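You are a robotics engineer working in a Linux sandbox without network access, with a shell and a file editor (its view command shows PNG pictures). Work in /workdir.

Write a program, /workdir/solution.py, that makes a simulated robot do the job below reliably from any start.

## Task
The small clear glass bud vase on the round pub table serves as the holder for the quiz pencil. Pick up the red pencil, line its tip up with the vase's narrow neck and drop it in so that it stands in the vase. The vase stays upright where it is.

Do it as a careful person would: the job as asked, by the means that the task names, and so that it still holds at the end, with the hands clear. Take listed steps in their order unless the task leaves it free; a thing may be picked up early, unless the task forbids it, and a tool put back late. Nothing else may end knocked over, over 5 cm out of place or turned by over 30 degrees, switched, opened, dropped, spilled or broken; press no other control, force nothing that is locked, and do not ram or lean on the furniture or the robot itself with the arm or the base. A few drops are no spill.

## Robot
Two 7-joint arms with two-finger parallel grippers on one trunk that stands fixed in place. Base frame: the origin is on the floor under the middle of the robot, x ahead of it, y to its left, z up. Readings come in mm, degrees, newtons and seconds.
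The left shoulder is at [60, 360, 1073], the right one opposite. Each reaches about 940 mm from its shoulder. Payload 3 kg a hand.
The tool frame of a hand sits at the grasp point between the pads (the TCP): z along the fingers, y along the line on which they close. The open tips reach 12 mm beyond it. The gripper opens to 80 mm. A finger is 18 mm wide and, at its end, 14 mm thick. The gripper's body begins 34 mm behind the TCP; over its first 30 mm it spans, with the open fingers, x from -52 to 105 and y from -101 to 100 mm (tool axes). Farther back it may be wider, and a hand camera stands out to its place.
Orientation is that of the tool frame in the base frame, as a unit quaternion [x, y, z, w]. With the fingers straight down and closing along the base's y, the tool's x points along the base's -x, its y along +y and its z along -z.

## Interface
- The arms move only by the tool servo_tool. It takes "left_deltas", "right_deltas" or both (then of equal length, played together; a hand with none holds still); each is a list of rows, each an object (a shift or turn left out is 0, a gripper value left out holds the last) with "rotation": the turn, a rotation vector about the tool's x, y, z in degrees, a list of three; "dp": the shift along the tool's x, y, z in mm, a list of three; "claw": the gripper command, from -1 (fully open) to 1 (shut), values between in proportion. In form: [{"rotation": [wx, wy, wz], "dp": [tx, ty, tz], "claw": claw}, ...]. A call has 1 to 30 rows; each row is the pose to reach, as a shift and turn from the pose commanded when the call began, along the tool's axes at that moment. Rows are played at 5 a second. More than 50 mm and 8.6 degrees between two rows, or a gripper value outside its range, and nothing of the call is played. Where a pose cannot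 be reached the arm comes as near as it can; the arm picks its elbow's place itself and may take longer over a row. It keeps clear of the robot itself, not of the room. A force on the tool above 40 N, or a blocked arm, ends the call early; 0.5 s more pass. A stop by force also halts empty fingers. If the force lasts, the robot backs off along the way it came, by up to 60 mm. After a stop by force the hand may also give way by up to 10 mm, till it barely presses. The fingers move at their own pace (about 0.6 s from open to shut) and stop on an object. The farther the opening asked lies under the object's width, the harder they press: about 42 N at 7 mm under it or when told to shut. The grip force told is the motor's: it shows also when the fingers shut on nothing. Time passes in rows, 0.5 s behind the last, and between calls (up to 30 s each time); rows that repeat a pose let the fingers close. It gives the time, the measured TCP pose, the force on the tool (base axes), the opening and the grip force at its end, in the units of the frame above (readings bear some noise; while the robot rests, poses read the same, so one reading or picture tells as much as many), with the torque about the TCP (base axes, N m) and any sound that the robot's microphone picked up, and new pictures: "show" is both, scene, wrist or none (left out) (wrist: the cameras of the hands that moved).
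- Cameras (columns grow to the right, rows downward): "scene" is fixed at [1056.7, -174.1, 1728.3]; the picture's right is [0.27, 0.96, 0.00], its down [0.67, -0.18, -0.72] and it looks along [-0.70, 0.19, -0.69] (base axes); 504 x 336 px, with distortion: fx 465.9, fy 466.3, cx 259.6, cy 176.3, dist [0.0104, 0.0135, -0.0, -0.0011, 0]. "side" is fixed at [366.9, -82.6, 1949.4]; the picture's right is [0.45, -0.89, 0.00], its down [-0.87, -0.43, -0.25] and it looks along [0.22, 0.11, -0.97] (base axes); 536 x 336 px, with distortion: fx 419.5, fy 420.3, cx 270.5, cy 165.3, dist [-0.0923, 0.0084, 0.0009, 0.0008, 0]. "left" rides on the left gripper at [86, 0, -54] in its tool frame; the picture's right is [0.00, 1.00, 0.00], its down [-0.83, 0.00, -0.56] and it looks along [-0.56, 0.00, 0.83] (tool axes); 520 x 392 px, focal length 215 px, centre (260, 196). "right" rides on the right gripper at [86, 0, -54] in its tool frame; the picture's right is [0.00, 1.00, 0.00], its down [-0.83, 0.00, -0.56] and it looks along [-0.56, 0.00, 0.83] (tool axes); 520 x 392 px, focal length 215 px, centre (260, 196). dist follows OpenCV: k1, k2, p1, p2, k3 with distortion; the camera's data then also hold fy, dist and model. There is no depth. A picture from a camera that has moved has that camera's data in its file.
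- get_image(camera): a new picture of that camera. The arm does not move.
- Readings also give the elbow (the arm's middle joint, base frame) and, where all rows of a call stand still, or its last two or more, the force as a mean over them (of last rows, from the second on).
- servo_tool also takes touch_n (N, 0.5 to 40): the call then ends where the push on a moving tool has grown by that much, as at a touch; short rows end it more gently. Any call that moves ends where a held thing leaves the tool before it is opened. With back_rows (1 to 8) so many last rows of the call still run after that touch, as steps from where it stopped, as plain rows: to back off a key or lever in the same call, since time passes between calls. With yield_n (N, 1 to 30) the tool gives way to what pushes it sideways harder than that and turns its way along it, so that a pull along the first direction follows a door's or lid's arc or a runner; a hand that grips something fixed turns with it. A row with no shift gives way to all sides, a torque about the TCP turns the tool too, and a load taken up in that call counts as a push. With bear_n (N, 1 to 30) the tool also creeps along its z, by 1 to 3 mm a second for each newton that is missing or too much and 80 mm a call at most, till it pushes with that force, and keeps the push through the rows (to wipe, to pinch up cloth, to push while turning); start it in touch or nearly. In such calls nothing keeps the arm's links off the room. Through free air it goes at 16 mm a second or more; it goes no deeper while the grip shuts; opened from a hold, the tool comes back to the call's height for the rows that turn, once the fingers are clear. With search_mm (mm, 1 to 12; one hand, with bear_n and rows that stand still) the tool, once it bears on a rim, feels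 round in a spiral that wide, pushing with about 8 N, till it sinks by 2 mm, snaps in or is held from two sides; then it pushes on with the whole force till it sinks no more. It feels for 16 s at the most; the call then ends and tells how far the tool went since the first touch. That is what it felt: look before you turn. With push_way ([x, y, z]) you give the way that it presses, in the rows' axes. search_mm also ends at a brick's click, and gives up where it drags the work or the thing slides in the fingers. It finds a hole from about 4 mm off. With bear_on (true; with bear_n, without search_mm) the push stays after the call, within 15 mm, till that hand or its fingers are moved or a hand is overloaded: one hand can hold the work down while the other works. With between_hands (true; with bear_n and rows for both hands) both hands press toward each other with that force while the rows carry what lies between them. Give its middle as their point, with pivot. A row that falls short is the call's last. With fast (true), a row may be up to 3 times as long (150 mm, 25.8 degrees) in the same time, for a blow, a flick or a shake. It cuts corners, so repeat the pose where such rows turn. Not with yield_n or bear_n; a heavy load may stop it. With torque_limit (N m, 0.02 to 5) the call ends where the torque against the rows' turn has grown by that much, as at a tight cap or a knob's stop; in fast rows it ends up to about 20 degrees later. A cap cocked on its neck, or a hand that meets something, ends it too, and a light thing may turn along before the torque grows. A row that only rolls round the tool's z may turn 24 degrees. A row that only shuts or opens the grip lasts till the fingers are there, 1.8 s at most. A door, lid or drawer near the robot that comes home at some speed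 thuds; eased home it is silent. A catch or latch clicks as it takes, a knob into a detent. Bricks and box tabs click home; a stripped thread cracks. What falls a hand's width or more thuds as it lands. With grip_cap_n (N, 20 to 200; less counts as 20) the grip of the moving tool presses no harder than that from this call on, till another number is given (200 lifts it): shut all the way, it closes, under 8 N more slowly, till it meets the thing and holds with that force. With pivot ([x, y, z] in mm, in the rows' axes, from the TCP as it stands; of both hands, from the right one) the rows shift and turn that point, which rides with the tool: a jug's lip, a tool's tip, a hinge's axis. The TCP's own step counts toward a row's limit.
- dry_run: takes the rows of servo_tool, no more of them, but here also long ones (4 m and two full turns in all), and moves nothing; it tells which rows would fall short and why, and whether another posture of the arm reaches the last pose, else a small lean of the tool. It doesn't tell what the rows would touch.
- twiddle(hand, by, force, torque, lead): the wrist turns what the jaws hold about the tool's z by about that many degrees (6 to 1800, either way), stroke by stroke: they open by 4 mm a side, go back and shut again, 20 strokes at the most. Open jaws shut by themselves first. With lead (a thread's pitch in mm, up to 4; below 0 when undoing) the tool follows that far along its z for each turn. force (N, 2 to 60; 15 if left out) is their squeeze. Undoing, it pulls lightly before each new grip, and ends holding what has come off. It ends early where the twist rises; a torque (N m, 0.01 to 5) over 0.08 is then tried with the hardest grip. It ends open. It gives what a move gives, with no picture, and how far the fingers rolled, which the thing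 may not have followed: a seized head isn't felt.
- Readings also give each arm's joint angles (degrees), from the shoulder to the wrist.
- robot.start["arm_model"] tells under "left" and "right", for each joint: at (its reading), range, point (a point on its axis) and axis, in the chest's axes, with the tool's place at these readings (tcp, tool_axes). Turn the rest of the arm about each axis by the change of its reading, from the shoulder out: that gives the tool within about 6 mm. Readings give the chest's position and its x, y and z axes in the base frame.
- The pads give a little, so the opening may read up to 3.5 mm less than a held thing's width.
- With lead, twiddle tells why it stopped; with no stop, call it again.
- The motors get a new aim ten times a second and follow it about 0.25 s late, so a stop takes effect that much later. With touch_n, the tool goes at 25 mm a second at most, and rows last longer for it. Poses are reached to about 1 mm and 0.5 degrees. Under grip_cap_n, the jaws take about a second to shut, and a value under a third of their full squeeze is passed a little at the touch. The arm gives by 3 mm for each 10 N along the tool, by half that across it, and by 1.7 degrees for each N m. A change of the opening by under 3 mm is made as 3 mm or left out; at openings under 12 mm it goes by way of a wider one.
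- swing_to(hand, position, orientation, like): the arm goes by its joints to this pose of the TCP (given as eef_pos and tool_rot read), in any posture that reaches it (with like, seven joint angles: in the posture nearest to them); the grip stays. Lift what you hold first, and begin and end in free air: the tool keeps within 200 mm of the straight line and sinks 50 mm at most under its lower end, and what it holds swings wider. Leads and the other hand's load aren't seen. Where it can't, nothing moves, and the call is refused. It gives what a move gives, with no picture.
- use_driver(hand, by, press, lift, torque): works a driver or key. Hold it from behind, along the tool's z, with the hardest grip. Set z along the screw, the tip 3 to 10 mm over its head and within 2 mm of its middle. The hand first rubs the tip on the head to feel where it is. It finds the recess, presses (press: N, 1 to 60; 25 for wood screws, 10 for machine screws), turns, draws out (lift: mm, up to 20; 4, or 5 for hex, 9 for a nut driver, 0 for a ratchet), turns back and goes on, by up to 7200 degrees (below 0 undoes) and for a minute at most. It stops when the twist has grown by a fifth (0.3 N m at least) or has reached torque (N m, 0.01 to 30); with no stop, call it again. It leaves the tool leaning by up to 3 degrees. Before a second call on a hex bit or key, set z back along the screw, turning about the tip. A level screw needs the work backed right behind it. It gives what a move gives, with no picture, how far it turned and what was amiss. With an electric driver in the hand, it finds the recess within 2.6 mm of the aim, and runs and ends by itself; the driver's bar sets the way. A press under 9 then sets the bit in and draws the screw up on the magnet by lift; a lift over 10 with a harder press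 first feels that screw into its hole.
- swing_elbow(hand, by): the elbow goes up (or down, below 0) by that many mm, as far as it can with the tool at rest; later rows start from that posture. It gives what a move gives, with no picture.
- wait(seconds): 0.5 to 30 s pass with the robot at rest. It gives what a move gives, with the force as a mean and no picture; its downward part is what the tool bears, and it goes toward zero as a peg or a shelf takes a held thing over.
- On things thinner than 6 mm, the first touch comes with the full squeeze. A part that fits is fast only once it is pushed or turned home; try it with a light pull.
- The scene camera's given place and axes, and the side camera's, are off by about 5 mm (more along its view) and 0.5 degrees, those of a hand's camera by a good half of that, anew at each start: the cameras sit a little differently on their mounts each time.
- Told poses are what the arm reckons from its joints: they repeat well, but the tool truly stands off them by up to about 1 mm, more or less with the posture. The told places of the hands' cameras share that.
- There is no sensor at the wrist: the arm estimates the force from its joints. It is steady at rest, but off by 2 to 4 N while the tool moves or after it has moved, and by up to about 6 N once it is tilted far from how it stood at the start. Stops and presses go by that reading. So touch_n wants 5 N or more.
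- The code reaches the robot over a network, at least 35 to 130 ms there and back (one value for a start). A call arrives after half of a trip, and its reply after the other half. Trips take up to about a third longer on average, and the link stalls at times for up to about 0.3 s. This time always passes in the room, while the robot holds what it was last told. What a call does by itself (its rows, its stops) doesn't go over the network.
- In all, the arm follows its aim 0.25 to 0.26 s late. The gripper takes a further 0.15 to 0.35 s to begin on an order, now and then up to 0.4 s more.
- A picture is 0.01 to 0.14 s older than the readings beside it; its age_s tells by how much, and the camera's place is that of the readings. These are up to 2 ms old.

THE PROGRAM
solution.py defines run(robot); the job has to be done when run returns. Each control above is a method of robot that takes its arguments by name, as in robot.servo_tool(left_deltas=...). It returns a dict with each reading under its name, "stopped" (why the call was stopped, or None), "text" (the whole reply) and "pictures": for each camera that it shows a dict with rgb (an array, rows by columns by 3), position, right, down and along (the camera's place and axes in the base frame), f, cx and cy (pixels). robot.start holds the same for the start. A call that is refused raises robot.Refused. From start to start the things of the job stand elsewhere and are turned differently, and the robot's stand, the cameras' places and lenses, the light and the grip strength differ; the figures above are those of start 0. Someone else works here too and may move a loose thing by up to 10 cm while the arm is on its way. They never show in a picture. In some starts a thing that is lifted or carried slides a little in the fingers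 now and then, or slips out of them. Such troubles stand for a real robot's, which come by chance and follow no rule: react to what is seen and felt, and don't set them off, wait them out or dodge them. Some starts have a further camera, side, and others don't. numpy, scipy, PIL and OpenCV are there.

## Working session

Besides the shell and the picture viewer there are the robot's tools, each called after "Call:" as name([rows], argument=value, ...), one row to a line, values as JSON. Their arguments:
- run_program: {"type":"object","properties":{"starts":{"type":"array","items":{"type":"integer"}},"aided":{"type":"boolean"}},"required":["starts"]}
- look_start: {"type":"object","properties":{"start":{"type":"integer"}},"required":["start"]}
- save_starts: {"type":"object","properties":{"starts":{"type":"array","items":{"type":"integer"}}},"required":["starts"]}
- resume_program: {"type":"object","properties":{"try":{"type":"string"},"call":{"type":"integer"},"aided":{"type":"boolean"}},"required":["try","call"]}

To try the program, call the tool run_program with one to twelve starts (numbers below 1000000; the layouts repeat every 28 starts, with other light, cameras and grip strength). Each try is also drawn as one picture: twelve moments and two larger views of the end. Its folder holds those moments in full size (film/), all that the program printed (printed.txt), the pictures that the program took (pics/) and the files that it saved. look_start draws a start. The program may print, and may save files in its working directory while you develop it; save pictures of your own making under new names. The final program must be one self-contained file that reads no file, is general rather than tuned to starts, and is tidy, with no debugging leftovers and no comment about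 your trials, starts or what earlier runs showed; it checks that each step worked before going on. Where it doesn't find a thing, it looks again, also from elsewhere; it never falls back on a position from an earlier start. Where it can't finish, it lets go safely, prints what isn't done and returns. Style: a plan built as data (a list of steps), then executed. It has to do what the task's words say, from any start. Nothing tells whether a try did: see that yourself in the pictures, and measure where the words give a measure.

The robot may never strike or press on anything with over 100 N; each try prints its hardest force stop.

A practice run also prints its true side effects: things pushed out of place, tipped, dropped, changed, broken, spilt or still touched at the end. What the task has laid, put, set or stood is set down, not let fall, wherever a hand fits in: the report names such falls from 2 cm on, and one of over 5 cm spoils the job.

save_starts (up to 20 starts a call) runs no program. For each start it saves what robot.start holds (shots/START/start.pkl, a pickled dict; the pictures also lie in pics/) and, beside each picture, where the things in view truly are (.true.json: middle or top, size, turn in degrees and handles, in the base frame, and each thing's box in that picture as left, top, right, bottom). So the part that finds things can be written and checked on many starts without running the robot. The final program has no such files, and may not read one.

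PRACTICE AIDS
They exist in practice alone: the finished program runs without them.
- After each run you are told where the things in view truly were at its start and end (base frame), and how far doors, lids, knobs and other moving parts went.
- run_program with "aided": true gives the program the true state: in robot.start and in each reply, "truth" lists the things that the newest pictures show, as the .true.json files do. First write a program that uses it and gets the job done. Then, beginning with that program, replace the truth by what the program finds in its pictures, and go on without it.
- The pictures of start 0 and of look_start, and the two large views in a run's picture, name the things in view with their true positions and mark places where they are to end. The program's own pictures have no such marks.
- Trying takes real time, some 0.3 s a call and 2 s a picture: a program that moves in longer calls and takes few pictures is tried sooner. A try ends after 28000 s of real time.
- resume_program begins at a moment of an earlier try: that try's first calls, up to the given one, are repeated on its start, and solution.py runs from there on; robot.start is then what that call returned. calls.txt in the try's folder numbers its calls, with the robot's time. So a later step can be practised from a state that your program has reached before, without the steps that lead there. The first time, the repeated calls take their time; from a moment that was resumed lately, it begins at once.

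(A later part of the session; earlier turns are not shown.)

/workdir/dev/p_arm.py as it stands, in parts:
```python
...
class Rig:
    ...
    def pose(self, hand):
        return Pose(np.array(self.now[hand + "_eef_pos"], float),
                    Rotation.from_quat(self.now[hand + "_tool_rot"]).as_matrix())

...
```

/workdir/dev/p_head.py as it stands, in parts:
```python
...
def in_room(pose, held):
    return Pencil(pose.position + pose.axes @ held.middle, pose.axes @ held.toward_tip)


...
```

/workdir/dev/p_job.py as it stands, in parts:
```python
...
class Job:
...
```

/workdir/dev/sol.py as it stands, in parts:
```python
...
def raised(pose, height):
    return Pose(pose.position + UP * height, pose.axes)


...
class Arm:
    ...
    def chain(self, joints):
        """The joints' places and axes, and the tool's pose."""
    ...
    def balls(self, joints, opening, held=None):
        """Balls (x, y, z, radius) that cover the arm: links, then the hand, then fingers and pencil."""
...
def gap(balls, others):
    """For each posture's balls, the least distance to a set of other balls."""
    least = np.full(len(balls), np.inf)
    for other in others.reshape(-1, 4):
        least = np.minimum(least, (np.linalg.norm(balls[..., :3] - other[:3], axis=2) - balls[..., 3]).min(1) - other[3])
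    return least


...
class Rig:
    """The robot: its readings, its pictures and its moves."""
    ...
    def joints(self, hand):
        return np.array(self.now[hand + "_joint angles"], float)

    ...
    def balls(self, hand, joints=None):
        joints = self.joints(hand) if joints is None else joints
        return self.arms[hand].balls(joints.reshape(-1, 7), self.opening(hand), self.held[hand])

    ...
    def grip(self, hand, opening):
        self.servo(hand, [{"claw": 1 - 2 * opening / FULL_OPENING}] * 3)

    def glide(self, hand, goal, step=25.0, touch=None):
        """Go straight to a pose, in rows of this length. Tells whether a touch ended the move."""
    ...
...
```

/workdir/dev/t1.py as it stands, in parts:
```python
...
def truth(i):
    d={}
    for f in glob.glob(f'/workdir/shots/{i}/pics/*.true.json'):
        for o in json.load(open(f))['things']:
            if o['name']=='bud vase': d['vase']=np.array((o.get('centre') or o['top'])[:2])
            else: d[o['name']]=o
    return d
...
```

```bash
            base = start + self.random.uniform(0, 1, (200, 1)) * (goal - start)
            base += self.random.uniform(0, spread / 30, (200, 1)) * (self.rest[hand] - base)
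            vias = np.clip(base + self.random.normal(0, spread, (200, 7)), arm.low, arm.high)
            vias = vias[clear(start[None], vias) & clear(vias, goal[None])]
            if len(vias):
                return [min(vias, key=lambda v: np.linalg.norm(v - start) + np.linalg.norm(v - goal)), goal]
        return None

    def swing(self, hand, goal):
        """Go to a posture by the joints, in short legs that keep to the planned way."""
        route = self.route(hand, goal)
        if route is None:
            raise Setback(f"there is no clear way for the {hand} arm")
        for target in route:
            start = self.joints(hand)
            legs = int(np.ceil((np.abs(target - start).max() - 1) / 60))
            for k in range(1, legs + 1):
                joints = start + (target - start) * k / legs
                tool = self.arms[hand].chain(joints[None])[2]
                self.now = self.robot.swing_to(hand=hand, position=tool.position[0].tolist(), like=joints.tolist(),
                                               orientation=Rotation.from_matrix(tool.axes[0]).as_quat().tolist())
                if np.linalg.norm(self.pose(hand).position - tool.position[0]) > 12:
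                    raise Setback(f"the {hand} arm was stopped on its way ({self.now['stopped']})")

    def park(self, hand):
        self.swing(hand, self.rest[hand])

    def viewpoints(self, hand, target, others, distances=(190, 230, 280, 340)):
        """Postures from which the hand's camera sees a point, clear of these balls: azimuths, joints, costs."""
        azimuth, pitch, distance, roll = np.array(list(itertools.product(
            np.arange(-120, 121, 10.0), (38, 50), distances, (0, 90, 180, 270)))).T
        sight = level(azimuth) * np.cos(np.radians(pitch))[:, None] - UP * np.sin(np.radians(pitch))[:, None]
        right = Rotation.from_rotvec(sight * roll[:, None], degrees=True).apply(level(azimuth + 90))
        axes = np.stack([right, np.cross(sight, right), sight], 2) @ CAMERA_AXES
        eyes = target - sight * distance[:, None]
        arm = self.arms[hand]
        ways, trail = arm.follow([Pose(eyes - axes @ CAMERA_PLACE, axes)], rolls=(-60, 60))
        joints = trail[:, 0]
        balls = arm.balls(joints, FULL_OPENING)
        good = (gap(balls, others) > 25) & (lowest(balls[:, FOREARM_ON]) > self.free_height + 5)
        shares = np.linspace(0, 0.8, 9)[:, None]
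        sight_lines = eyes[ways, None] + shares * (target - eyes[ways])[:, None]
        good &= gap(np.dstack([sight_lines, np.zeros(sight_lines.shape[:2])]), others) > 12
        cost = (arm.strain(joints) + distance[ways] / 60 + np.abs(joints - self.rest[hand]).max(1) / 100
                - np.minimum(gap(balls, others), 70) / 50)
        return azimuth[ways][good], joints[good], cost[good]

    def stereo_postures(self, hand, target, others):
        """Two postures that show a point from well different sides, or None."""
        azimuth, joints, cost = self.viewpoints(hand, target, others)
        sine = np.abs(np.sin(np.radians(azimuth[:, None] - azimuth)))
        travel = np.abs(joints[:, None] - joints).max(2)
        total = np.where(sine > 0.55, cost[:, None] + cost + 4 / np.maximum(sine, 0.1) + travel / 60, np.inf)
        if not np.isfinite(total).any():
            return None
        return joints[list(np.unravel_index(np.argmin(total), total.shape))]

    def look_from(self, hand, postures):
        """The hand's pictures from these postures, the nearest first."""
        views = []
        for joints in sorted(postures, key=lambda joints: np.abs(joints - self.joints(hand)).max()):
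            self.swing(hand, joints)
            views.append(self.look(hand))
        return views

E
python3 - <<'E'
s=open('/workdir/dev/p_arm.py').read()
s=s.replace("over_table = np.where(balls[..., :1] > 300, balls, np.inf * np.eye(4)[2].clip(1e-9) * 0 + (0, 0, 1e4, 0))\n        return np.minimum(lowest(over_table) - self.free_height,","return np.minimum(lowest(balls[:, FOREARM_ON]) - self.free_height,")
open('/workdir/dev/p_arm.py','w').write(s)
E
cat > p_job.py <<'E'

# ---------------------------------------------------------------- the job

class Job:
    """What is known of the table, and the steps that do the job."""

    def __init__(self, robot):
        self.rig = Rig(robot)
        self.views = [View(picture, name in HANDS) for name, picture in robot.start["pictures"].items()]
        self.table = self.lip = self.pencil = None
        self.hand = self.visit = self.watch = None
        self.in_neck = self.done = False

    # ------------------------------------------------------------ looking

    def look_afresh(self, hands):
        for hand in hands:
            self.rig.park(hand)
        self.views = [self.rig.look(camera) for camera in self.rig.fixed_cameras + list(hands)]

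    def look_around(self, hands, round_):
        """Add wide pictures of another part of the table."""
        rig = self.rig
        ahead, aside = ((720, 60), (520, 120), (850, 0), (680, 280))[round_ % 4]
        for hand in hands:
            target = np.array([ahead, SIDE[hand] * aside, rig.free_height - 170])
            _, joints, cost = rig.viewpoints(hand, target, rig.balls(OTHER[hand]), distances=(420, 500))
            if len(joints):
                self.views += rig.look_from(hand, [joints[np.argmin(cost)]])
                rig.park(hand)

    def set_table(self, height):
        self.table = height
        self.rig.free_height = height + LIP_HEIGHT + 12

    def locate_vase(self, hands):
        """Rank places by the vase's outline in all pictures, and go and look at the best till one holds."""
        rig = self.rig
        x, y = np.meshgrid(np.arange(340, 1020, GRID_STEP), np.arange(-420, 420, GRID_STEP))
        grid = np.dstack([x, y, np.full_like(x, self.table)])
        evidence, counted = np.zeros(x.shape), 0
        for round_ in range(8):
            evidence += sum(vase_evidence(view, grid) for view in self.views[counted:])
            counted = len(self.views)
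            guess = grid.reshape(-1, 3)[np.argmax(evidence)] + UP * LIP_HEIGHT
            for hand in sorted(hands, key=lambda hand: -SIDE[hand] * guess[1]):
                postures = rig.stereo_postures(hand, guess, rig.balls(OTHER[hand]))
                if postures is not None:
                    self.views += rig.look_from(hand, postures)
                    self.lip = find_lip(self.views[-2:], guess, 14)
                    if self.lip is not None:
                        return
                    rig.park(hand)
                    break
            evidence[np.hypot(x - guess[0], y - guess[1]) < 9] = -np.inf
            if round_ % 2:
                self.look_around(hands, round_ // 2)
        raise Setback("the vase was not found")

    def vase_balls(self):
        heights = np.arange(15, 150, 15.0)
        return np.array([(*self.lip[:2], self.table + z, np.interp(z, *VASE_WALL.T) + 3) for z in heights])

    def vase_is_in_place(self, view):
        ray, match = fit_lip(view, self.lip, 10)
        return match > 0.16

    # ------------------------------------------------------------ planning

    def visits(self, hand, pencils, grips):
        """Ways down to lying pencils with the fingers round them, each with its cost."""
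        rig, arm = self.rig, self.rig.arms[hand]
        options, bottoms, tops = [], [], []
        for pencil, (grip_at, held) in itertools.product(pencils, grips):
            jaws = np.cross(pencil.toward_tip, UP) * np.sign(held.toward_tip[0])
            bottom = holding(held, pencil, jaws)
            inward = unit((arm.points[0] - bottom.position) * (1, 1, 0))
            for back, aside in ((0, 0), (60, 0), (110, 0), (160, 0), (110, -40), (110, 40)):
                options.append((grip_at, held, back))
                bottoms.append(bottom)
                top = bottom.position + back * turn(UP, aside) @ inward
                tops.append(np.append(top[:2], rig.free_height + 30))
        bottom = Pose(np.array([b.position for b in bottoms]), np.array([b.axes for b in bottoms]))
        near, top = raised(bottom, APPROACH), Pose(np.array(tops), bottom.axes)
        poses = [bottom] + [blend(near, top, share) for share in np.linspace(0, 1, 6)]
        ways, trails = arm.follow(poses)
        parked = rig.balls(OTHER[hand], rig.rest[OTHER[hand]])
        found = []
        for way, trail in zip(ways, trails):
            grip_at, held, back = options[way]
            balls = arm.balls(trail, PICK_OPENING, held)
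            room = gap(balls, self.vase_balls()).min()
            if (room > 10 and gap(balls[-3:], parked).min() > 25 and lowest(balls[:, BODY]).min() > self.table + 18
                    and lowest(balls[-1:, FOREARM_ON])[0] > rig.free_height):
                cost = arm.strain(trail).max() + back / 200 + abs(held.toward_tip[2]) * 2 + 40 / min(room, 80)
                found.append((cost, Visit(hand, grip_at, held, [Pose(p.position[way], p.axes[way]) for p in poses], trail)))
        return found

    def insertion(self, hand, held):
        """The posture over the vase for a pencil held so, and the other hand's two lookouts; or None."""
        rig, arm = self.rig, self.rig.arms[hand]
        jaws = level(np.arange(0, 360, 10.0))
        heights = np.linspace(HOVER, VASE_FLOOR + LAST_DROP - LIP_HEIGHT, 5)
        poses = [holding(held, Pencil(self.lip + UP * (TIP_END + height), -UP), jaws) for height in heights]
        ways, trails = arm.follow(poses)
        if not len(ways):
            return None
        cost = (arm.strain(trails).max(1) + SIDE[hand] * poses[0].axes[ways, 1, 2]
                + np.abs(trails[:, 0] - rig.rest[hand]).max(1) / 150)
        tried = 0
        for trail in trails[np.argsort(cost)]:
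            balls = arm.balls(trail, FULL_OPENING)
            if (gap(balls[:, BODY], self.vase_balls()).min() > 10 and lowest(balls[:, BODY]).min() > self.table + 25
                    and gap(balls[:1], rig.balls(OTHER[hand], rig.rest[OTHER[hand]]))[0] > 25):
                watch = rig.stereo_postures(OTHER[hand], self.lip + UP * 20, balls[:3])
                tried += 1
                if watch is not None or tried == 4:
                    return watch is not None and (trail[0], watch) or None
        return None

    def grips(self, places):
        """Ways to hold a lying pencil: where along it, on which side the camera is, and how the tool leans."""
        grips = []
        for grip_at, camera_side, lean in itertools.product(places, (1, -1), (0, 12, -12, 22, -22)):
            sine, cosine = np.sin(np.radians(lean)), np.cos(np.radians(lean))
            toward_tip, down = np.array([camera_side * cosine, 0, sine]), np.array([-camera_side * sine, 0, cosine])
            depth = FINGER_REACH * cosine + FINGER_HALF_WIDTH * abs(sine) - PENCIL_RADIUS
            place = down * depth + toward_tip * FINGER_REACH * sine
            grips.append((grip_at, Pencil(place - grip_at * toward_tip, toward_tip)))
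        return grips

    def pick_for_vase(self, pencil):
        """The easiest way to take the pencil so that it can go into the vase, or None."""
        grips = self.grips([GRIP_AT])
        found = [option for hand in HANDS for option in self.visits(hand, [pencil], grips)]
        refuted = set()
        for _, visit in sorted(found, key=lambda option: option[0]):
            key = (visit.hand, id(visit.held))
            if key not in refuted and self.insertion(visit.hand, visit.held):
                return visit
            refuted.add(key)
        return None

    def free_spots(self):
        """Places in front of the robot where a pencil would lie well clear of the vase."""
        spots = [Pencil(np.array([x, y, self.table + PENCIL_RADIUS]), level(heading))
                 for x in (620, 680) for y in (-120, -40, 40, 120) for heading in (-50, 0, 50)]
        along = np.linspace(ERASER_END, TIP_END, 9)
        return [s for s in spots if np.linalg.norm((point_on(s, along) - self.lip)[:, :2], axis=1).min() > 140]

    def put_downs(self, hand, grip_at, held):
        found = self.visits(hand, self.free_spots(), [(grip_at, held)])
        start = self.pencil.middle
        return [visit for _, visit in sorted(
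            found, key=lambda option: option[0] + np.linalg.norm(option[1].poses[0].position - start) / 200)]

    # ------------------------------------------------------------ handling

    def check_grip(self):
        if not 3 < self.rig.opening(self.hand) < 11:
            self.rig.held[self.hand] = None
            raise Setback("the pencil is not in the fingers")

    def go_down(self, visit):
        """Go to the top of a visit, make sure of the vase, and come down to just above the table."""
        rig, other = self.rig, OTHER[visit.hand]
        rig.park(other)
        rig.swing(visit.hand, visit.joints[-1])
        _, joints, cost = rig.viewpoints(other, self.lip, rig.arms[visit.hand].balls(visit.joints[::2], PICK_OPENING))
        if len(joints) and not self.vase_is_in_place(rig.look_from(other, [joints[np.argmin(cost)]])[0]):
            raise Setback("the vase is no longer where it stood")
        self.visit = visit
        rig.glide(visit.hand, visit.poses[1])

    def touch_table(self, hand, pose):
        """Lower the fingers till they rest on the table."""
        rig = self.rig
        for _ in range(3):
            before = rig.pose(hand).position[2]
            touched = rig.glide(hand, raised(pose, -7), step=3, touch=6)
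            height = rig.pose(hand).position[2]
            if not touched:
                raise Setback("the fingers found no table")
            if height - pose.position[2] < 1.5 or before - height < 0.8:
                return height - pose.position[2]
        raise Setback("the fingers were stopped above the table")

    def go_up(self):
        visit, self.visit = self.visit, None
        here = self.rig.pose(visit.hand)
        self.rig.glide(visit.hand, raised(here, max(0, visit.poses[1].position[2] - here.position[2])), step=8)
        self.rig.glide(visit.hand, visit.poses[-1], step=16)

    def take(self, visit):
        rig, hand = self.rig, visit.hand
        self.hand = hand
        rig.grip(hand, PICK_OPENING)
        self.go_down(visit)
        for height in (APPROACH, 12):
            pencil = recheck_pencil(rig.look(hand), self.pencil, visit.grip_at)
            if pencil is None:
                raise Setback("the pencil is no longer where it lay")
            self.pencil = pencil
            pose = holding(visit.held, pencil, rig.pose(hand).axes[:, 1])
            pose = holding(visit.held, pencil, np.cross(pencil.toward_tip, UP) * np.sign(visit.held.toward_tip[0]))
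            rig.glide(hand, raised(pose, height), step=8)
        higher = self.touch_table(hand, pose)
        self.set_table(self.table + higher)
        rig.grip(hand, 0)
        self.check_grip()
        rig.held[hand] = visit.held
        self.go_up()
        self.check_grip()

    def put_down(self, visit):
        rig, hand = self.rig, visit.hand
        self.go_down(visit)
        self.check_grip()
        self.touch_table(hand, visit.poses[0])
        rig.grip(hand, PICK_OPENING)
        self.pencil = in_room(rig.pose(hand), visit.held)
        rig.held[hand] = None
        self.go_up()

    def upright_at(self, height):
        """The tool's pose that has the held pencil on the vase's axis, its tip this far over the lip."""
        upright = Pencil(self.lip + UP * (TIP_END + height), -UP)
        return holding(self.rig.held[self.hand], upright, self.rig.pose(self.hand).axes[:, 1])

    def measure(self):
        """Find lip and pencil in the other hand's two pictures; gives how far the pencil's axis misses the lip."""
        rig, hand = self.rig, self.hand
        views = rig.look_from(OTHER[hand], self.watch)
        self.check_grip()
        pose = rig.pose(hand)
        pencil = find_held(views, in_room(pose, rig.held[hand]), pose.position + 9 * pose.axes[:, 2], pose.axes[:, 1])
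        if pencil is None:
            raise Setback("the pencil was not seen in the fingers")
        rig.held[hand] = in_hand(pose, pencil)
        lip = find_lip(views, self.lip, 10)
        if lip is None:
            return None
        self.lip = lip
        return np.linalg.norm(np.cross(lip - pencil.middle, pencil.toward_tip)), angle(pencil.toward_tip, -UP)

    # ------------------------------------------------------------ the steps

    def find_things(self):
        for round_ in range(5):
            self.pencil = find_pencil(self.views, self.table)
            if self.pencil is not None or round_ == 4:
                break
            self.look_around(HANDS, round_)
        if self.pencil is None:
            raise Setback("the pencil was not found on the table")
        if self.table is None:
            self.set_table(self.pencil.middle[2] - PENCIL_RADIUS)
        self.locate_vase(HANDS)

    def make_reachable(self):
        self.plan = self.pick_for_vase(self.pencil)
        if self.plan is not None:
            return
        grips = self.grips([-55, -25, 0, 25, 55])
        found = [option for hand in HANDS for option in self.visits(hand, [self.pencil], grips)]
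        for _, pick in sorted(found, key=lambda option: option[0] + abs(option[1].grip_at) / 100)[:12]:
            for place in self.put_downs(pick.hand, pick.grip_at, pick.held)[:4]:
                if self.pick_for_vase(in_room(place.poses[0], pick.held)) is not None:
                    self.take(pick)
                    self.put_down(place)
                    self.plan = self.pick_for_vase(self.pencil)
                    if self.plan is None:
                        raise Setback("the pencil still lies out of reach")
                    return
        raise Setback("no hand can take the pencil where it lies")

    def pick_up(self):
        self.take(self.plan)

    def carry(self):
        rig = self.rig
        plan = self.insertion(self.hand, rig.held[self.hand])
        if plan is None:
            raise Setback("the pencil cannot be brought over the vase as it is held")
        posture, self.watch = plan
        rig.park(OTHER[self.hand])
        rig.grip(OTHER[self.hand], FULL_OPENING)
        rig.swing(self.hand, posture)
        self.check_grip()

    def line_up(self):
        for _ in range(7):
            result = self.measure()
            if result is None:
                self.look_afresh([OTHER[self.hand]])
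                self.locate_vase([OTHER[self.hand]])
                self.carry()
            elif result[1] > 8:
                self.carry()
            elif result[0] < 1.5 and result[1] < 1.2:
                return
            else:
                self.rig.glide(self.hand, self.upright_at(HOVER), step=4)
        raise Setback("the tip could not be lined up with the neck")

    def lower(self):
        rig = self.rig
        self.in_neck = True
        for height in (10, -10, -35, -60, -85, -110, VASE_FLOOR + LAST_DROP - LIP_HEIGHT):
            if rig.glide(self.hand, self.upright_at(height), step=5, touch=10):
                raise Setback("the pencil met something on its way down")
            self.check_grip()
            if height in (-10, -60):
                self.measure()

    def let_go(self):
        rig = self.rig
        rig.grip(self.hand, 50)
        rig.held[self.hand] = None
        rig.glide(self.hand, raised(rig.pose(self.hand), 130), step=15)
        self.in_neck = False

    def check_result(self):
        views = self.rig.look_from(OTHER[self.hand], self.watch)
        for hand in HANDS:
            self.rig.park(hand)

    def recover(self):
        rig = self.rig
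        if self.visit is not None:
            self.go_up()
        self.look_afresh(HANDS)


PLAN = [
    ("find the pencil and the vase", Job.find_things),
    ("lay the pencil where its eraser end can be taken", Job.make_reachable),
    ("pick up the pencil", Job.pick_up),
    ("carry it upright over the vase", Job.carry),
    ("line its tip up with the neck", Job.line_up),
    ("lower it into the vase", Job.lower),
    ("let go of it", Job.let_go),
    ("check that it stands in the vase", Job.check_result),
]


def run(robot):
    job = Job(robot)
    for _ in range(3):
        try:
            for name, step in PLAN:
                step(job)
            print("The pencil stands in the vase.")
            return
        except (Setback, robot.Refused) as trouble:
            print(f"Could not {name}: {trouble}.")
            job.recover()
E
cat > build.sh <<'E'
#!/bin/bash
# build.sh [dbg]  -> /workdir/solution.py
cd /workdir/dev
cat p_head.py p_pencil.py p_vase.py p_arm.py p_job.py > sol.py
cp sol.py ../solution.py
for x in "$@"; do cat $x.py >> ../solution.py; done
E
chmod +x build.sh; ./build.sh; cat > t5.py <<'E'
from sol import *
from t1 import truth
import pickle,time,sys
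class Fake: pass
for i in map(int,sys.argv[1:]):
    s=pickle.load(open(f'/workdir/shots/{i}/start.pkl','rb')); T=truth(i); t=T['pencil']
    r=Fake(); r.start=s; t0=time.time()
    j=Job(r); j.set_table(1066.); j.lip=np.array([*T['vase'],1215.]); j.pencil=Pencil(np.array(t['centre']),level(t['yaw']))
    p=find_pencil(j.views,None)
    v=j.pick_for_vase(j.pencil)
    print(i,(p.middle-t['centre']).round(1),round(angle(p.toward_tip,level(t['yaw'])),1),end=' ')
    if v is None: print('NO DIRECT',round(time.time()-t0,1)); continue
    q,w=j.insertion(v.hand,v.held)
    tool=j.rig.arms[OTHER[v.hand]].chain(w)[2]; eye=tool.position+tool.axes@CAMERA_PLACE; d=j.lip+UP*20-eye
    print(v.hand,v.held.toward_tip.round(2),q.round().astype(int),'az',np.degrees(np.arctan2(d[:,1],d[:,0])).round(),np.linalg.norm(d,axis=1).round(),w[:,6].round(),round(time.time()-t0,1))
E
python3 t5.py $(seq 0 27)
```

```text
0 [-4.3  0.9 -3.3] 0.3 left [1. 0. 0.] [ 20  25  12  68  86  70 -92] az [20. 90.] [190. 190.] [46. 73.] 2.2
1 [-3.4 -0.9  0.1] 0.4 right [-1.  0.  0.] [21 30 12 60 83 28 91] az [-90. -30.] [230. 190.] [90. 30.] 2.3
2 [ 3.  -1.7 -2.7] 1.1 right [-0.98  0.   -0.21] [ 11  -3   5 108 103  88  74] az [ -30. -100.] [190. 190.] [50. 74.] 2.3
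3 [-2.   0.6  4.2] 0.1 right [-1.  0.  0.] [ 8 14  4 82 92 68 83] az [-100.  -30.] [230. 190.] [90. 54.] 2.0
4 [-2.8 -6.3 -0. ] 0.3 left [-1.  0.  0.] [15 31 10 59 84 36 91] az [30. 80.] [190. 230.] [37. 91.] 2.2
5 [-0.9 -0.8  0.5] 0.6 NO DIRECT 0.4
6 [-1.4  0.1 -7.1] 0.2 NO DIRECT 0.3
7 [ 1.8 -0.8  4.2] 0.3 left [-1.  0.  0.] [10 28 10 63 86 52 89] az [20. 80.] [190. 230.] [44. 90.] 2.0
8 [-4.6 -4.5  6.3] 0.2 right [0.98 0.   0.21] [ 30  -7 -15 102  77  74 -92] az [ -30. -100.] [190. 190.] [53. 76.] 1.5
9 [ 2.7 -0.6  1.5] 0.0 left [1. 0. 0.] [  9  38  34  53  62  24 -82] az [30. 80.] [190. 230.] [32. 88.] 2.0
10 [-3.8 -7.2  5.3] 1.1 left [-1.  0.  0.] [  18   50   14   36  -60    8 -131] az [ 60. 100.] [340. 280.] [-125. -177.] 4.2
11 [ 0.2 -1.6 -1.5] 0.5 left [-1.  0.  0.] [  4  -1   5 101  90  91  80] az [ 30. 100.] [190. 190.] [55. 76.] 1.6
12 [-1.  -1.3  7.5] 0.5 left [-1.  0.  0.] [20 18 12 78 89 58 84] az [ 30. 100.] [190. 190.] [39. 73.] 2.2
13 [-0.6  3.7 -0.8] 1.0 NO DIRECT 0.4
14 [ 4.   0.5 -0.2] 0.7 left [1. 0. 0.] [ 27  24   0  69  91  63 -93] az [20. 90.] [190. 190.] [47. 76.] 2.6
15 [ 3.6 -1.7  1.4] 0.8 right [-1.  0.  0.] [ 8 25  7 67 89 46 88] az [-80. -30.] [230. 190.] [96. 44.] 1.6
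16 [ 3.9 -6.8 -9.8] 0.4 left [1. 0. 0.] [  8  35   3  53  86  49 -87] az [20. 70.] [280. 230.] [ 59. 102.] 1.7
17 [-5.5  0.5 -1.2] 0.3 left [-0.98  0.   -0.21] [ 17  20  11  79 104  64  75] az [ 30. 100.] [190. 190.] [41. 76.] 2.1
18 [-5.2 -1.5  1.9] 0.2 NO DIRECT 0.4
19 [ 2.3 -5.9 -0.1] 0.0 left [-1.  0.  0.] [23 35 10 52 79 29 95] az [30. 80.] [190. 230.] [31. 87.] 2.0
20 [0.1 0.5 5. ] 0.3 left [1. 0. 0.] [ 10  23   9  70  87  82 -93] az [20. 90.] [190. 190.] [55. 78.] 1.7
21 [-1.8  0.6  5.8] 0.2 right [-1.  0.  0.] [ 6 24  9 69 88 55 87] az [-80. -20.] [230. 190.] [91. 48.] 1.5
22 [ 3.9 -1.1 -0.9] 0.6 right [1. 0. 0.] [  5  28  -2  63  91  57 -91] az [-70. -20.] [280. 280.] [107.  65.] 2.2
23 [ 0.1  0.4 -2. ] 1.5 NO DIRECT 0.6
24 [-2.1 -4.8 -0.6] 0.6 left [-1.  0.  0.] [12 18  6 77 90 72 85] az [ 30. 100.] [190. 190.] [48. 80.] 2.3
25 [-3.7  1.4  4.2] 0.0 left [1. 0. 0.] [ 11  47  42  43  43  23 -71] az [30. 80.] [190. 230.] [31. 89.] 1.8
26 [ 5.6 -2.7  3.9] 0.1 right [-1.  0.  0.] [-4  6 -4 92 89 98 82] az [ -30. -100.] [190. 230.] [69. 90.] 2.7
27 [ 1.3  3.2 10.5] 0.1 left [0.93 0.   0.37] [ 21  25  15  61  51  52 -65] az [20. 90.] [190. 190.] [46. 75.] 2.0
```

```bash
cd /workdir; ls dev
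cat > dev/dbg.py <<'E'


# ======================= development wrapper =======================
import pickle, time, traceback
_LOG = []
_run = run
def _truth(reply):
    return {t['name']: t for t in reply.get('truth', []) or [] if 'centre' in t}
class _Spy:
    def __init__(s, robot):
        s.r = robot; s.start = robot.start; s.Refused = robot.Refused; s.now = robot.start; s.truth = _truth(robot.start); s.n = 0; s.step = ''
        for c, p in robot.start['pictures'].items():
            _LOG.append(dict(n=0, cam=c, pic=p, truth=dict(s.truth), step='start', now={k: v for k, v in s.now.items() if k not in ('pictures', 'text', 'truth')}))
    def __getattr__(s, name):
        f = getattr(s.r, name)
        def call(**kw):
            s.n += 1
            try: r = f(**kw)
            except s.r.Refused as e:
                print('   REFUSED', s.n, name, e, {k: np.round(v, 1) if k != 'hand' and 'deltas' not in k else '' for k, v in kw.items()}); raise
            if 'left_eef_pos' in r: s.now = r
            if r.get('stopped'): print('   stop', s.n, r['stopped'][:110], s.now['left_eef_pos'], s.now['right_eef_pos'])
            for k in r:
                if 'sound' in k or 'hear' in k: print('   SOUND', s.n, k, r[k])
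            t = _truth(r)
            for k in ('bud vase', 'marker'):
                if k in t and k in s.truth and np.linalg.norm(np.subtract(t[k]['centre'], s.truth[k]['centre'])) > 1.5:
                    print('   MOVED', s.n, s.now['time'], k, s.truth[k]['centre'], '->', t[k]['centre'], t[k]['tilt'])
            if 'pencil' in t and 'pencil' in s.truth and _JOB and all(h is None for h in _JOB[0].rig.held.values()) and np.linalg.norm(np.subtract(t['pencil']['centre'], s.truth['pencil']['centre'])) > 2.5:
                print('   PENCIL', s.n, s.now['time'], s.truth['pencil']['centre'], '->', t['pencil']['centre'], t['pencil']['yaw'], t['pencil']['tilt'])
            s.truth.update(t)
            for c, p in (r.get('pictures') or {}).items():
                j = _JOB[0] if _JOB else None
                _LOG.append(dict(n=s.n, cam=c, pic=p, truth=dict(s.truth), fresh=list(t), step=s.step, now={k: v for k, v in s.now.items() if k not in ('pictures', 'text', 'truth')},
                                 lip=j and j.lip, hand=j and j.hand, held=j and j.hand and j.rig.held[j.hand] and tuple(j.rig.held[j.hand]), pencil=j and j.pencil and tuple(j.pencil), table=j and j.table))
            return r
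        return call
_JOB = []
_init = Job.__init__
def _new(self, robot):
    _init(self, robot); _JOB.append(self)
Job.__init__ = _new
def _wrap(name, f):
    def g(job):
        spy = job.rig.robot; spy.step = f.__name__; t = time.process_time()
        try: return f(job)
        finally: print(f'[{spy.n:3d} t={spy.now["time"]:.0f} cpu {time.process_time()-t:.0f}] {f.__name__}', job.hand, 'table', job.table and round(job.table, 1), 'lip', job.lip is not None and job.lip.round(1), 'pencil', job.pencil is not None and job.pencil.middle.round(1))
    return g
PLAN = [(n, _wrap(n, f)) for n, f in PLAN]
_fit_lip = fit_lip
def fit_lip(view, guess, slack):
    r = _fit_lip(view, guess, slack); print(f'      lip match {r[1]:.2f}'); return r
_measure = Job.measure
def _m(job, *a, **k):
    r = _measure(job, *a, **k); spy = job.rig.robot; T = spy.truth; h = job.rig.held[job.hand]
    txt = ''
    if 'pencil' in T and h is not None:
        p = in_room(job.rig.pose(job.hand), h)
        txt = f" true p-v {np.subtract(T['pencil']['centre'], T['bud vase']['centre']) - (0, 0, 74)} tilt {T['pencil']['tilt']} est {(p.middle - job.lip).round(1)}"
    print('   measure', spy.n, r is not None and np.round(r, 1), 'held', h and (h.middle.round(1), h.toward_tip.round(3)), txt)
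    return r
Job.measure = _m
def run(robot):
    np.set_printoptions(suppress=True, linewidth=200)
    try: _run(_Spy(robot))
    finally: pickle.dump(_LOG, open('log.pkl', 'wb'))
E
dev/build.sh dbg; wc -l solution.py; df -h /workdir | tail -1
```

```text
a.png
b.png
base.py
build.sh
c.png
cam.py
kin.py
maps.pkl
p_arm.py
p_head.py
p_job.py
p_pencil.py
p_vase.py
sheet.py
sol.py
t1.py
t2.py
t3.py
t4.py
t5.py
vase.py
1021 solution.py
/dev/vda        252G  1.6G   80G   2% /
```

Call:
run_program(starts=[0,1], aided=true)

```text
start 0: the program ran to its end; ended at 103 s after 73 calls; force stops 0; side effects: none; picture: runs/005_start0/film.png
truly, at the start (base frame, mm): pencil middle [628.0, 139.0, 1070.0], turned 170.0 degrees; bud vase top [634.0, -143.0, 1078.0], turned 96.0 degrees; bud vase middle [634.0, -143.0, 1141.0], turned 96.0 degrees; marker middle [721.0, -269.0, 1075.0], turned -135.0 degrees
truly, at the end (base frame, mm): pencil middle [634.0, 139.0, 1070.0], turned 170.0 degrees; bud vase top [634.0, -143.0, 1078.0], turned 96.0 degrees; bud vase middle [634.0, -143.0, 1141.0], turned 96.0 degrees
 in row 6 (left hand): the force on the tool changed by as much as was asked; the commanded pose now li [688.9, 127.4, 1078.7] [601.1, -155.6, 1314.7]
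   MOVED 15 22.8 marker [721.0, -269.0, 1075.0] -> [726.0, -264.0, 1074.0] 33
   stop 16 stopped in row 3 (left hand): the force on the tool changed by as much as was asked; the commanded pose now li [688.7, 127.4, 1078.7] [601.1, -155.6, 1314.7]
   stop 18 stopped in row 4 (left hand): the held thing left the tool; the commanded pose is now the measured one [688.7, 127.6, 1105.3] [601.0, -155.6, 1314.7]
[ 19 t=30 cpu 1] pick_up left table 1066.2 lip [ 630.9 -144.1 1213.3] pencil [ 626.   139.  1066.7]
Could not pick up the pencil: the pencil is not in the fingers.
      lip match 0.20
      lip match 0.26
[ 29 t=42 cpu 3] find_things left table 1066.2 lip [ 630.5 -145.1 1215.4] pencil [ 625.6  141.  1070. ]
[ 29 t=42 cpu 1] make_reachable left table 1066.2 lip [ 630.5 -145.1 1215.4] pencil [ 625.6  141.  1070. ]
      lip match 0.34
   stop 40 stopped in row 7 (left hand): the force on the tool changed by as much as was asked; the commanded pose now li [685.4, 128.0, 1078.5] [601.2, -156.6, 1316.1]
   stop 43 stopped in row 9 (left hand): the held thing left the tool; the commanded pose is now the measured one [688.6, 129.4, 1237.1] [601.0, -156.5, 1316.2]
[ 43 t=64 cpu 1] pick_up left table 1066.0 lip [ 630.5 -145.1 1215.4] pencil [ 622.8  139.7 1070. ]
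Could not pick up the pencil: the left hand fell short of its goal (stopped in row 9 (left hand): the held thing left the tool; the commanded pose is now the measured one).
      lip match 0.19
      lip match 0.23
[ 53 t=77 cpu 3] find_things left table 1066.0 lip [ 630.1 -145.3 1215.1] pencil [ 629.5  140.8 1069.8]
[ 53 t=77 cpu 1] make_reachable left table 1066.0 lip [ 630.1 -145.3 1215.1] pencil [ 629.5  140.8 1069.8]
      lip match 0.35
   stop 64 stopped in row 7 (left hand): the force on the tool changed by as much as was asked; the commanded pose now li [690.6, 127.2, 1078.5] [601.0, -155.8, 1315.7]
   stop 67 stopped in row 9 (left hand): the held thing left the tool; the commanded pose is now the measured one [691.7, 129.3, 1229.1] [601.0, -155.8, 1315.7]
   SOUND 67 heard thud
[ 67 t=99 cpu 1] pick_up left table 1066.0 lip [ 630.1 -145.3 1215.1] pencil [ 627.3  139.5 1069.8]
Could not pick up the pencil: the left hand fell short of its goal (stopped in row 9 (left hand): the held thing left the tool; the commanded pose is now the measured one).

start 1: the program ran to its end; ended at 118 s after 93 calls; force stops 0; side effects: pencil is still touched; picture: runs/005_start1/film.png
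truly, at the start (base frame, mm): pencil middle [584.0, -49.0, 1070.0], turned 162.0 degrees; bud vase top [782.0, 76.0, 1078.0], turned -97.0 degrees; bud vase middle [782.0, 76.0, 1141.0], turned -97.0 degrees; marker middle [792.0, -198.0, 1075.0], turned -135.0 degrees
truly, at the end (base frame, mm): pencil middle [472.0, -360.0, 1356.0], turned 0.0 degrees; bud vase top [782.0, 76.0, 1078.0], turned -96.0 degrees
      lip match 0.29
      lip match 0.20
[  4 t=7 cpu 3] find_things None table 1066.3 lip [ 786.1   75.3 1218. ] pencil [ 580.6  -49.9 1070.1]
[  4 t=7 cpu 1] make_reachable None table 1066.3 lip [ 786.1   75.3 1218. ] pencil [ 580.6  -49.9 1070.1]
      lip match 0.25
   stop 18 stopped in row 7 (right hand): the force on the tool changed by as much as was asked; the commanded pose now l [752.8, 141.8, 1292.5] [643.6, -70.6, 1078.8]
   MOVED 18 28.7 marker [792.0, -198.0, 1075.0] -> [796.0, -194.0, 1074.0] 33
[ 21 t=34 cpu 1] pick_up right table 1066.3 lip [ 786.1   75.3 1218. ] pencil [ 582.4  -51.  1070.1]
[ 27 t=47 cpu 1] carry right table 1066.3 lip [ 786.1   75.3 1218. ] pencil [ 582.4  -51.  1070.1]
   REFUSED 30 swing_to it found no way there; nothing moved {'hand': '', 'position': array([ 786.1,  194.7, 1316.7]), 'like': array([-4.4, 37.8,  2.6, 49.8, 72.7, 93. , 91.7]), 'orientation': array([ 0.6, -0.6,  0.4,  0.4])}
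[ 30 t=49 cpu 0] line_up right table 1066.3 lip [ 786.1   75.3 1218. ] pencil [ 582.4  -51.  1070.1]
Could not line its tip up with the neck: it found no way there; nothing moved.
[ 61 t=88 cpu 3] find_things right table 1066.3 lip [ 786.1   75.3 1218. ] pencil False
Could not find the pencil and the vase: the pencil was not found on the table.
[ 89 t=117 cpu 3] find_things right table 1066.3 lip [ 786.1   75.3 1218. ] pencil False
Could not find the pencil and the vase: the pencil was not found on the table.
```

```bash
cd /workdir; sed -n 8,22p runs/005_start0/calls.txt; sed -n 38,46p runs/005_start0/calls.txt;  ls runs/005_start0/pics | grep png | tr '\n' ' '; python3 - <<'E'
import pickle,numpy as np
L=pickle.load(open('/workdir/runs/005_start0/log.pkl','rb'))
for e in L: print(e['n'],e['cam'],e['step'],e['now']['left_width'],e['now']['left_eef_pos'],e['truth']['pencil']['centre'],e['truth']['pencil']['tilt'])
E
```

```text
8 16.9 s swing_to
9 17.0 s get_image
10 18.8 s servo_tool
11 18.8 s get_image
12 19.8 s servo_tool
13 19.9 s get_image
14 21.1 s servo_tool
15 22.8 s servo_tool
16 24.0 s servo_tool
17 25.7 s servo_tool
18 27.0 s servo_tool
19 29.6 s servo_tool
20 31.9 s swing_to
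21 34.2 s swing_to
22 34.3 s get_image
38 55.4 s get_image
39 56.5 s servo_tool
40 58.6 s servo_tool
41 60.2 s servo_tool
42 61.5 s servo_tool
43 63.7 s servo_tool
44 66.7 s swing_to
45 69.1 s swing_to
46 69.2 s get_image
000_left.png 000_right.png 000_scene.png 000_side.png 002_right.png 005_right.png 012_right.png 014_left.png 016_left.png 027_scene.png 028_side.png 029_left.png 030_right.png 032_right.png 035_right.png 042_right.png 044_left.png 046_left.png 057_scene.png 058_side.png 059_left.png 060_right.png 063_right.png 065_right.png 072_right.png 074_left.png 076_left.png 086_scene.png 087_side.png 088_left.png 089_right.png 0 scene start 79.9 [523.6, 187.4, 1315.8] [628.0, 139.0, 1070.0] 0
0 right start 79.9 [523.6, 187.4, 1315.8] [628.0, 139.0, 1070.0] 0
0 left start 79.9 [523.6, 187.4, 1315.8] [628.0, 139.0, 1070.0] 0
0 side start 79.9 [523.6, 187.4, 1315.8] [628.0, 139.0, 1070.0] 0
2 right find_things 79.9 [523.6, 187.7, 1315.8] [628.0, 139.0, 1070.0] 0
4 right find_things 79.9 [523.6, 187.2, 1315.7] [628.0, 139.0, 1070.0] 0
9 right pick_up 29.5 [686.3, 128.5, 1254.1] [628.0, 139.0, 1070.0] 0
11 left pick_up 29.5 [686.2, 128.5, 1105.6] [628.0, 139.0, 1070.0] 0
13 left pick_up 29.5 [689.9, 127.5, 1105.1] [628.0, 139.0, 1070.0] 0
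22 scene pick_up 0.0 [409.8, 359.9, 1382.7] [628.0, 139.0, 1070.0] 0
23 side pick_up 0.0 [409.8, 359.9, 1382.7] [628.0, 139.0, 1070.0] 0
24 left pick_up 0.0 [409.8, 359.9, 1382.7] [628.0, 139.0, 1070.0] 0
25 right pick_up 0.0 [409.8, 359.9, 1382.7] [628.0, 139.0, 1070.0] 0
27 right find_things 0.0 [410.0, 360.2, 1382.7] [628.0, 139.0, 1070.0] 0
29 right find_things 0.0 [409.9, 359.9, 1382.7] [628.0, 139.0, 1070.0] 0
34 right pick_up 29.9 [688.6, 129.7, 1256.9] [628.0, 139.0, 1070.0] 0
36 left pick_up 29.9 [689.0, 130.9, 1108.9] [628.0, 139.0, 1070.0] 0
38 left pick_up 29.9 [686.2, 127.5, 1108.6] [628.0, 139.0, 1070.0] 0
46 scene pick_up 0.0 [410.5, 359.7, 1383.3] [632.0, 138.0, 1070.0] 0
47 side pick_up 0.0 [410.5, 359.7, 1383.3] [632.0, 138.0, 1070.0] 0
48 left pick_up 0.0 [410.5, 359.7, 1383.3] [632.0, 138.0, 1070.0] 0
49 right pick_up 0.0 [410.5, 359.7, 1383.3] [632.0, 138.0, 1070.0] 0
51 right find_things 0.0 [410.8, 359.6, 1383.2] [632.0, 138.0, 1070.0] 0
53 right find_things 0.0 [410.6, 359.6, 1383.3] [632.0, 138.0, 1070.0] 0
58 right pick_up 29.9 [692.8, 129.9, 1257.1] [632.0, 138.0, 1070.0] 0
60 left pick_up 29.9 [692.6, 129.8, 1108.8] [632.0, 138.0, 1070.0] 0
62 left pick_up 29.9 [690.5, 127.1, 1108.6] [632.0, 138.0, 1070.0] 0
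70 scene pick_up 0.0 [409.7, 359.7, 1383.4] [634.0, 139.0, 1070.0] 0
71 side pick_up 0.0 [409.7, 359.7, 1383.4] [634.0, 139.0, 1070.0] 0
72 left pick_up 0.0 [409.7, 359.7, 1383.4] [634.0, 139.0, 1070.0] 0
73 right pick_up 0.0 [409.7, 359.7, 1383.4] [634.0, 139.0, 1070.0] 0
```

View /workdir/runs/005_start0/film.png

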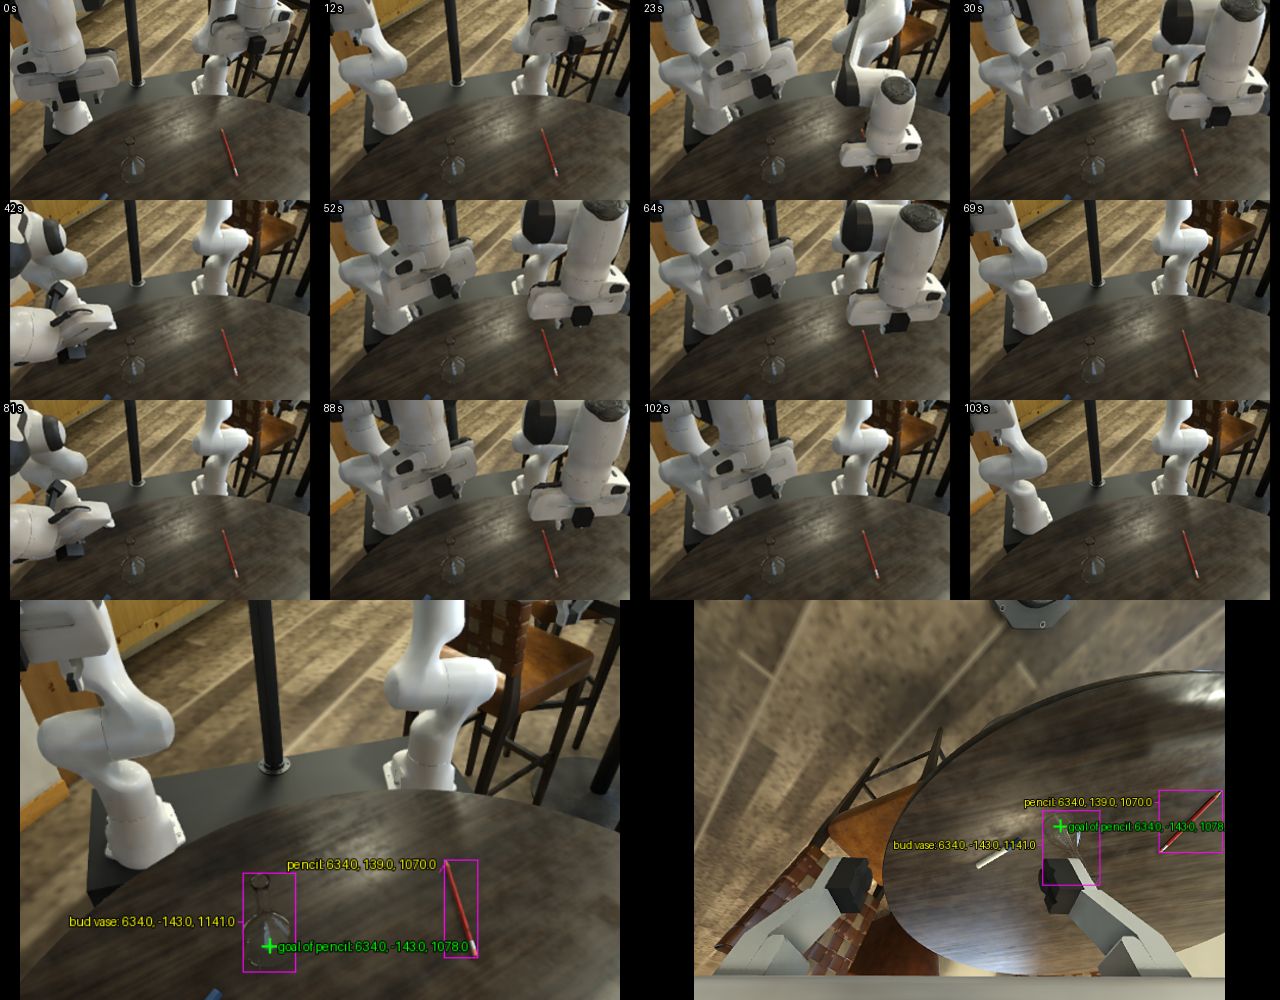

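```bash
cd /workdir; cat dev/sol.py > solution.py; cat >> solution.py <<'E'
def run(robot):
    g = Rig(robot); h='left'
    def tr(tag):
        g.now = robot.servo_tool(left_deltas=[{}], show='wrist')
        t=[t for t in g.now['truth'] if t['name']=='pencil']
        print(tag, g.now['time'], g.now['left_eef_pos'], 'w', g.now['left_width'], g.now['left_finger_force'], g.now['left_contact_force'], [(x['centre'],x['yaw'],x['tilt'],x['foot_top_z']) for x in t])
    p0=g.pose(h)
    for up in (0,1.5,0.7):
        if up: 
            g.glide(h,raised(p0,-5),step=3,touch=6); g.glide(h,raised(g.pose(h),up))
        print('---',up)
        g.grip(h,0); tr('shut')
        g.glide(h,raised(p0,8),step=4); tr('8')
        g.glide(h,raised(p0,30),step=8); tr('30')
        g.last=robot.wait(seconds=3); tr('30w')
        g.glide(h,raised(p0,2),step=8); g.grip(h,30)
        g.glide(h,raised(p0,8),step=8)
E
```

```text
(no output)
```

```bash
cd /workdir; sed -i "s/    g = Rig(robot); h='left'/    print([k for k in robot.start if 'arm' in k or 'chest' in k]); g = Rig(robot); h='left'/" solution.py
```

```text
(no output)
```

Call:
resume_program(try="005_start0", call=16, aided=true)

```text
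start 0: the program ran to its end; ended at 73 s after 37 calls; force stops 0; side effects: none; picture: runs/006_start0/film.png
truly, at the start (base frame, mm): pencil middle [628.0, 139.0, 1070.0], turned 170.0 degrees; bud vase top [634.0, -143.0, 1078.0], turned 96.0 degrees; bud vase middle [634.0, -143.0, 1141.0], turned 96.0 degrees; marker middle [721.0, -269.0, 1075.0], turned -135.0 degrees
truly, at the end (base frame, mm): pencil middle [628.0, 139.0, 1070.0], turned 169.0 degrees; bud vase top [634.0, -143.0, 1078.0], turned 96.0 degrees; bud vase middle [634.0, -143.0, 1141.0], turned 96.0 degrees; marker middle [726.0, -264.0, 1074.0], turned -135.0 degrees; far pub table middle [926.0, 7.0, 533.0], turned -73.0 degrees
['chest position', 'chest axes', 'arm_model']
--- 0
shut 26.4 [688.9, 127.5, 1078.8] w 6.5 41.7 [0.9, 0.6, 0.9] [([628.0, 139.0, 1070.0], 170.0, 0, [1066.0, 1074.0])]
8 28.3 [688.7, 127.6, 1086.5] w 6.5 41.9 [-0.3, 1.4, -0.6] [([628.0, 139.0, 1076.0], 170.0, 4, [1069.0, 1083.0])]
30 30.2 [689.1, 127.6, 1108.3] w 6.5 41.4 [-0.6, -0.4, 1.1] [([628.0, 139.0, 1098.0], 170.0, 5, [1091.0, 1105.0])]
30w 34.6 [689.1, 127.7, 1108.3] w 6.5 41.7 [-0.5, -0.5, 1.1] [([628.0, 139.0, 1098.0], 170.0, 5, [1091.0, 1105.0])]
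--- 1.5
shut 43.7 [688.7, 127.5, 1079.7] w 6.5 42.3 [2.0, 0.6, 1.6] [([628.0, 139.0, 1070.0], 170.0, 0, [1066.0, 1074.0])]
8 45.4 [688.5, 127.6, 1086.9] w 6.5 42.4 [-0.1, 0.4, -2.3] [([628.0, 139.0, 1078.0], 169.0, 0, [1074.0, 1082.0])]
30 47.3 [688.6, 127.8, 1108.8] w 6.5 41.9 [0.8, 0.3, -0.2] [([628.0, 139.0, 1100.0], 169.0, 0, [1096.0, 1103.0])]
30w 51.7 [688.6, 127.8, 1108.8] w 6.5 42.0 [0.8, 0.3, -0.2] [([628.0, 140.0, 1100.0], 169.0, 0, [1096.0, 1103.0])]
--- 0.7
shut 60.6 [688.8, 127.6, 1079.7] w 6.5 41.9 [-1.2, -0.4, 0.7] [([628.0, 139.0, 1070.0], 169.0, 0, [1066.0, 1074.0])]
8 62.3 [688.7, 127.6, 1086.3] w 6.5 42.6 [0.1, 0.9, 0.3] [([628.0, 139.0, 1077.0], 169.0, 0, [1073.0, 1081.0])]
30 64.2 [688.8, 127.7, 1109.0] w 0.0 32.4 [-0.5, 1.6, -1.2] [([628.0, 139.0, 1070.0], 169.0, 0, [1066.0, 1074.0])]
30w 68.5 [688.8, 127.7, 1109.1] w 0.0 32.4 [-0.5, 1.4, -1.2] [([628.0, 139.0, 1070.0], 169.0, 0, [1066.0, 1074.0])]
```

```bash
cd /workdir; cat dev/sol.py > solution.py; cat >> solution.py <<'E'
def run(robot):
    np.set_printoptions(suppress=True, linewidth=200)
    g = Rig(robot); h='left'
    print(g.joints('left'), g.joints('right'), g.pose('left').position, g.pose('right').position)
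    g.free_height=1227
    arm=g.arms[h]; hb=g.balls('right')
    az,J,cost=g.viewpoints(h,np.array([786,75,1238.]),hb)
    J=np.vstack([[-4.4, 37.8,  2.6, 49.8, 72.7, 93. , 91.7],J])
    G=gap(arm.balls(J,80),hb); here=g.pose(h)
    idx=[0]+[i for i in np.argsort(G)[::max(1,len(G)//40)]][:26]
    for i in idx:
        t=arm.chain(J[i][None])[2]
        r=robot.dry_run(left_deltas=[dict(dp=((t.position[0]-here.position)@here.axes).tolist(),rotation=Rotation.from_matrix(here.axes.T@t.axes[0]).as_rotvec(degrees=True).tolist())])
        print(round(G[i]),J[i].round(),t.position[0].round(),r['text'][:170])
    print(r.keys())
E
```

```text
(no output)
```

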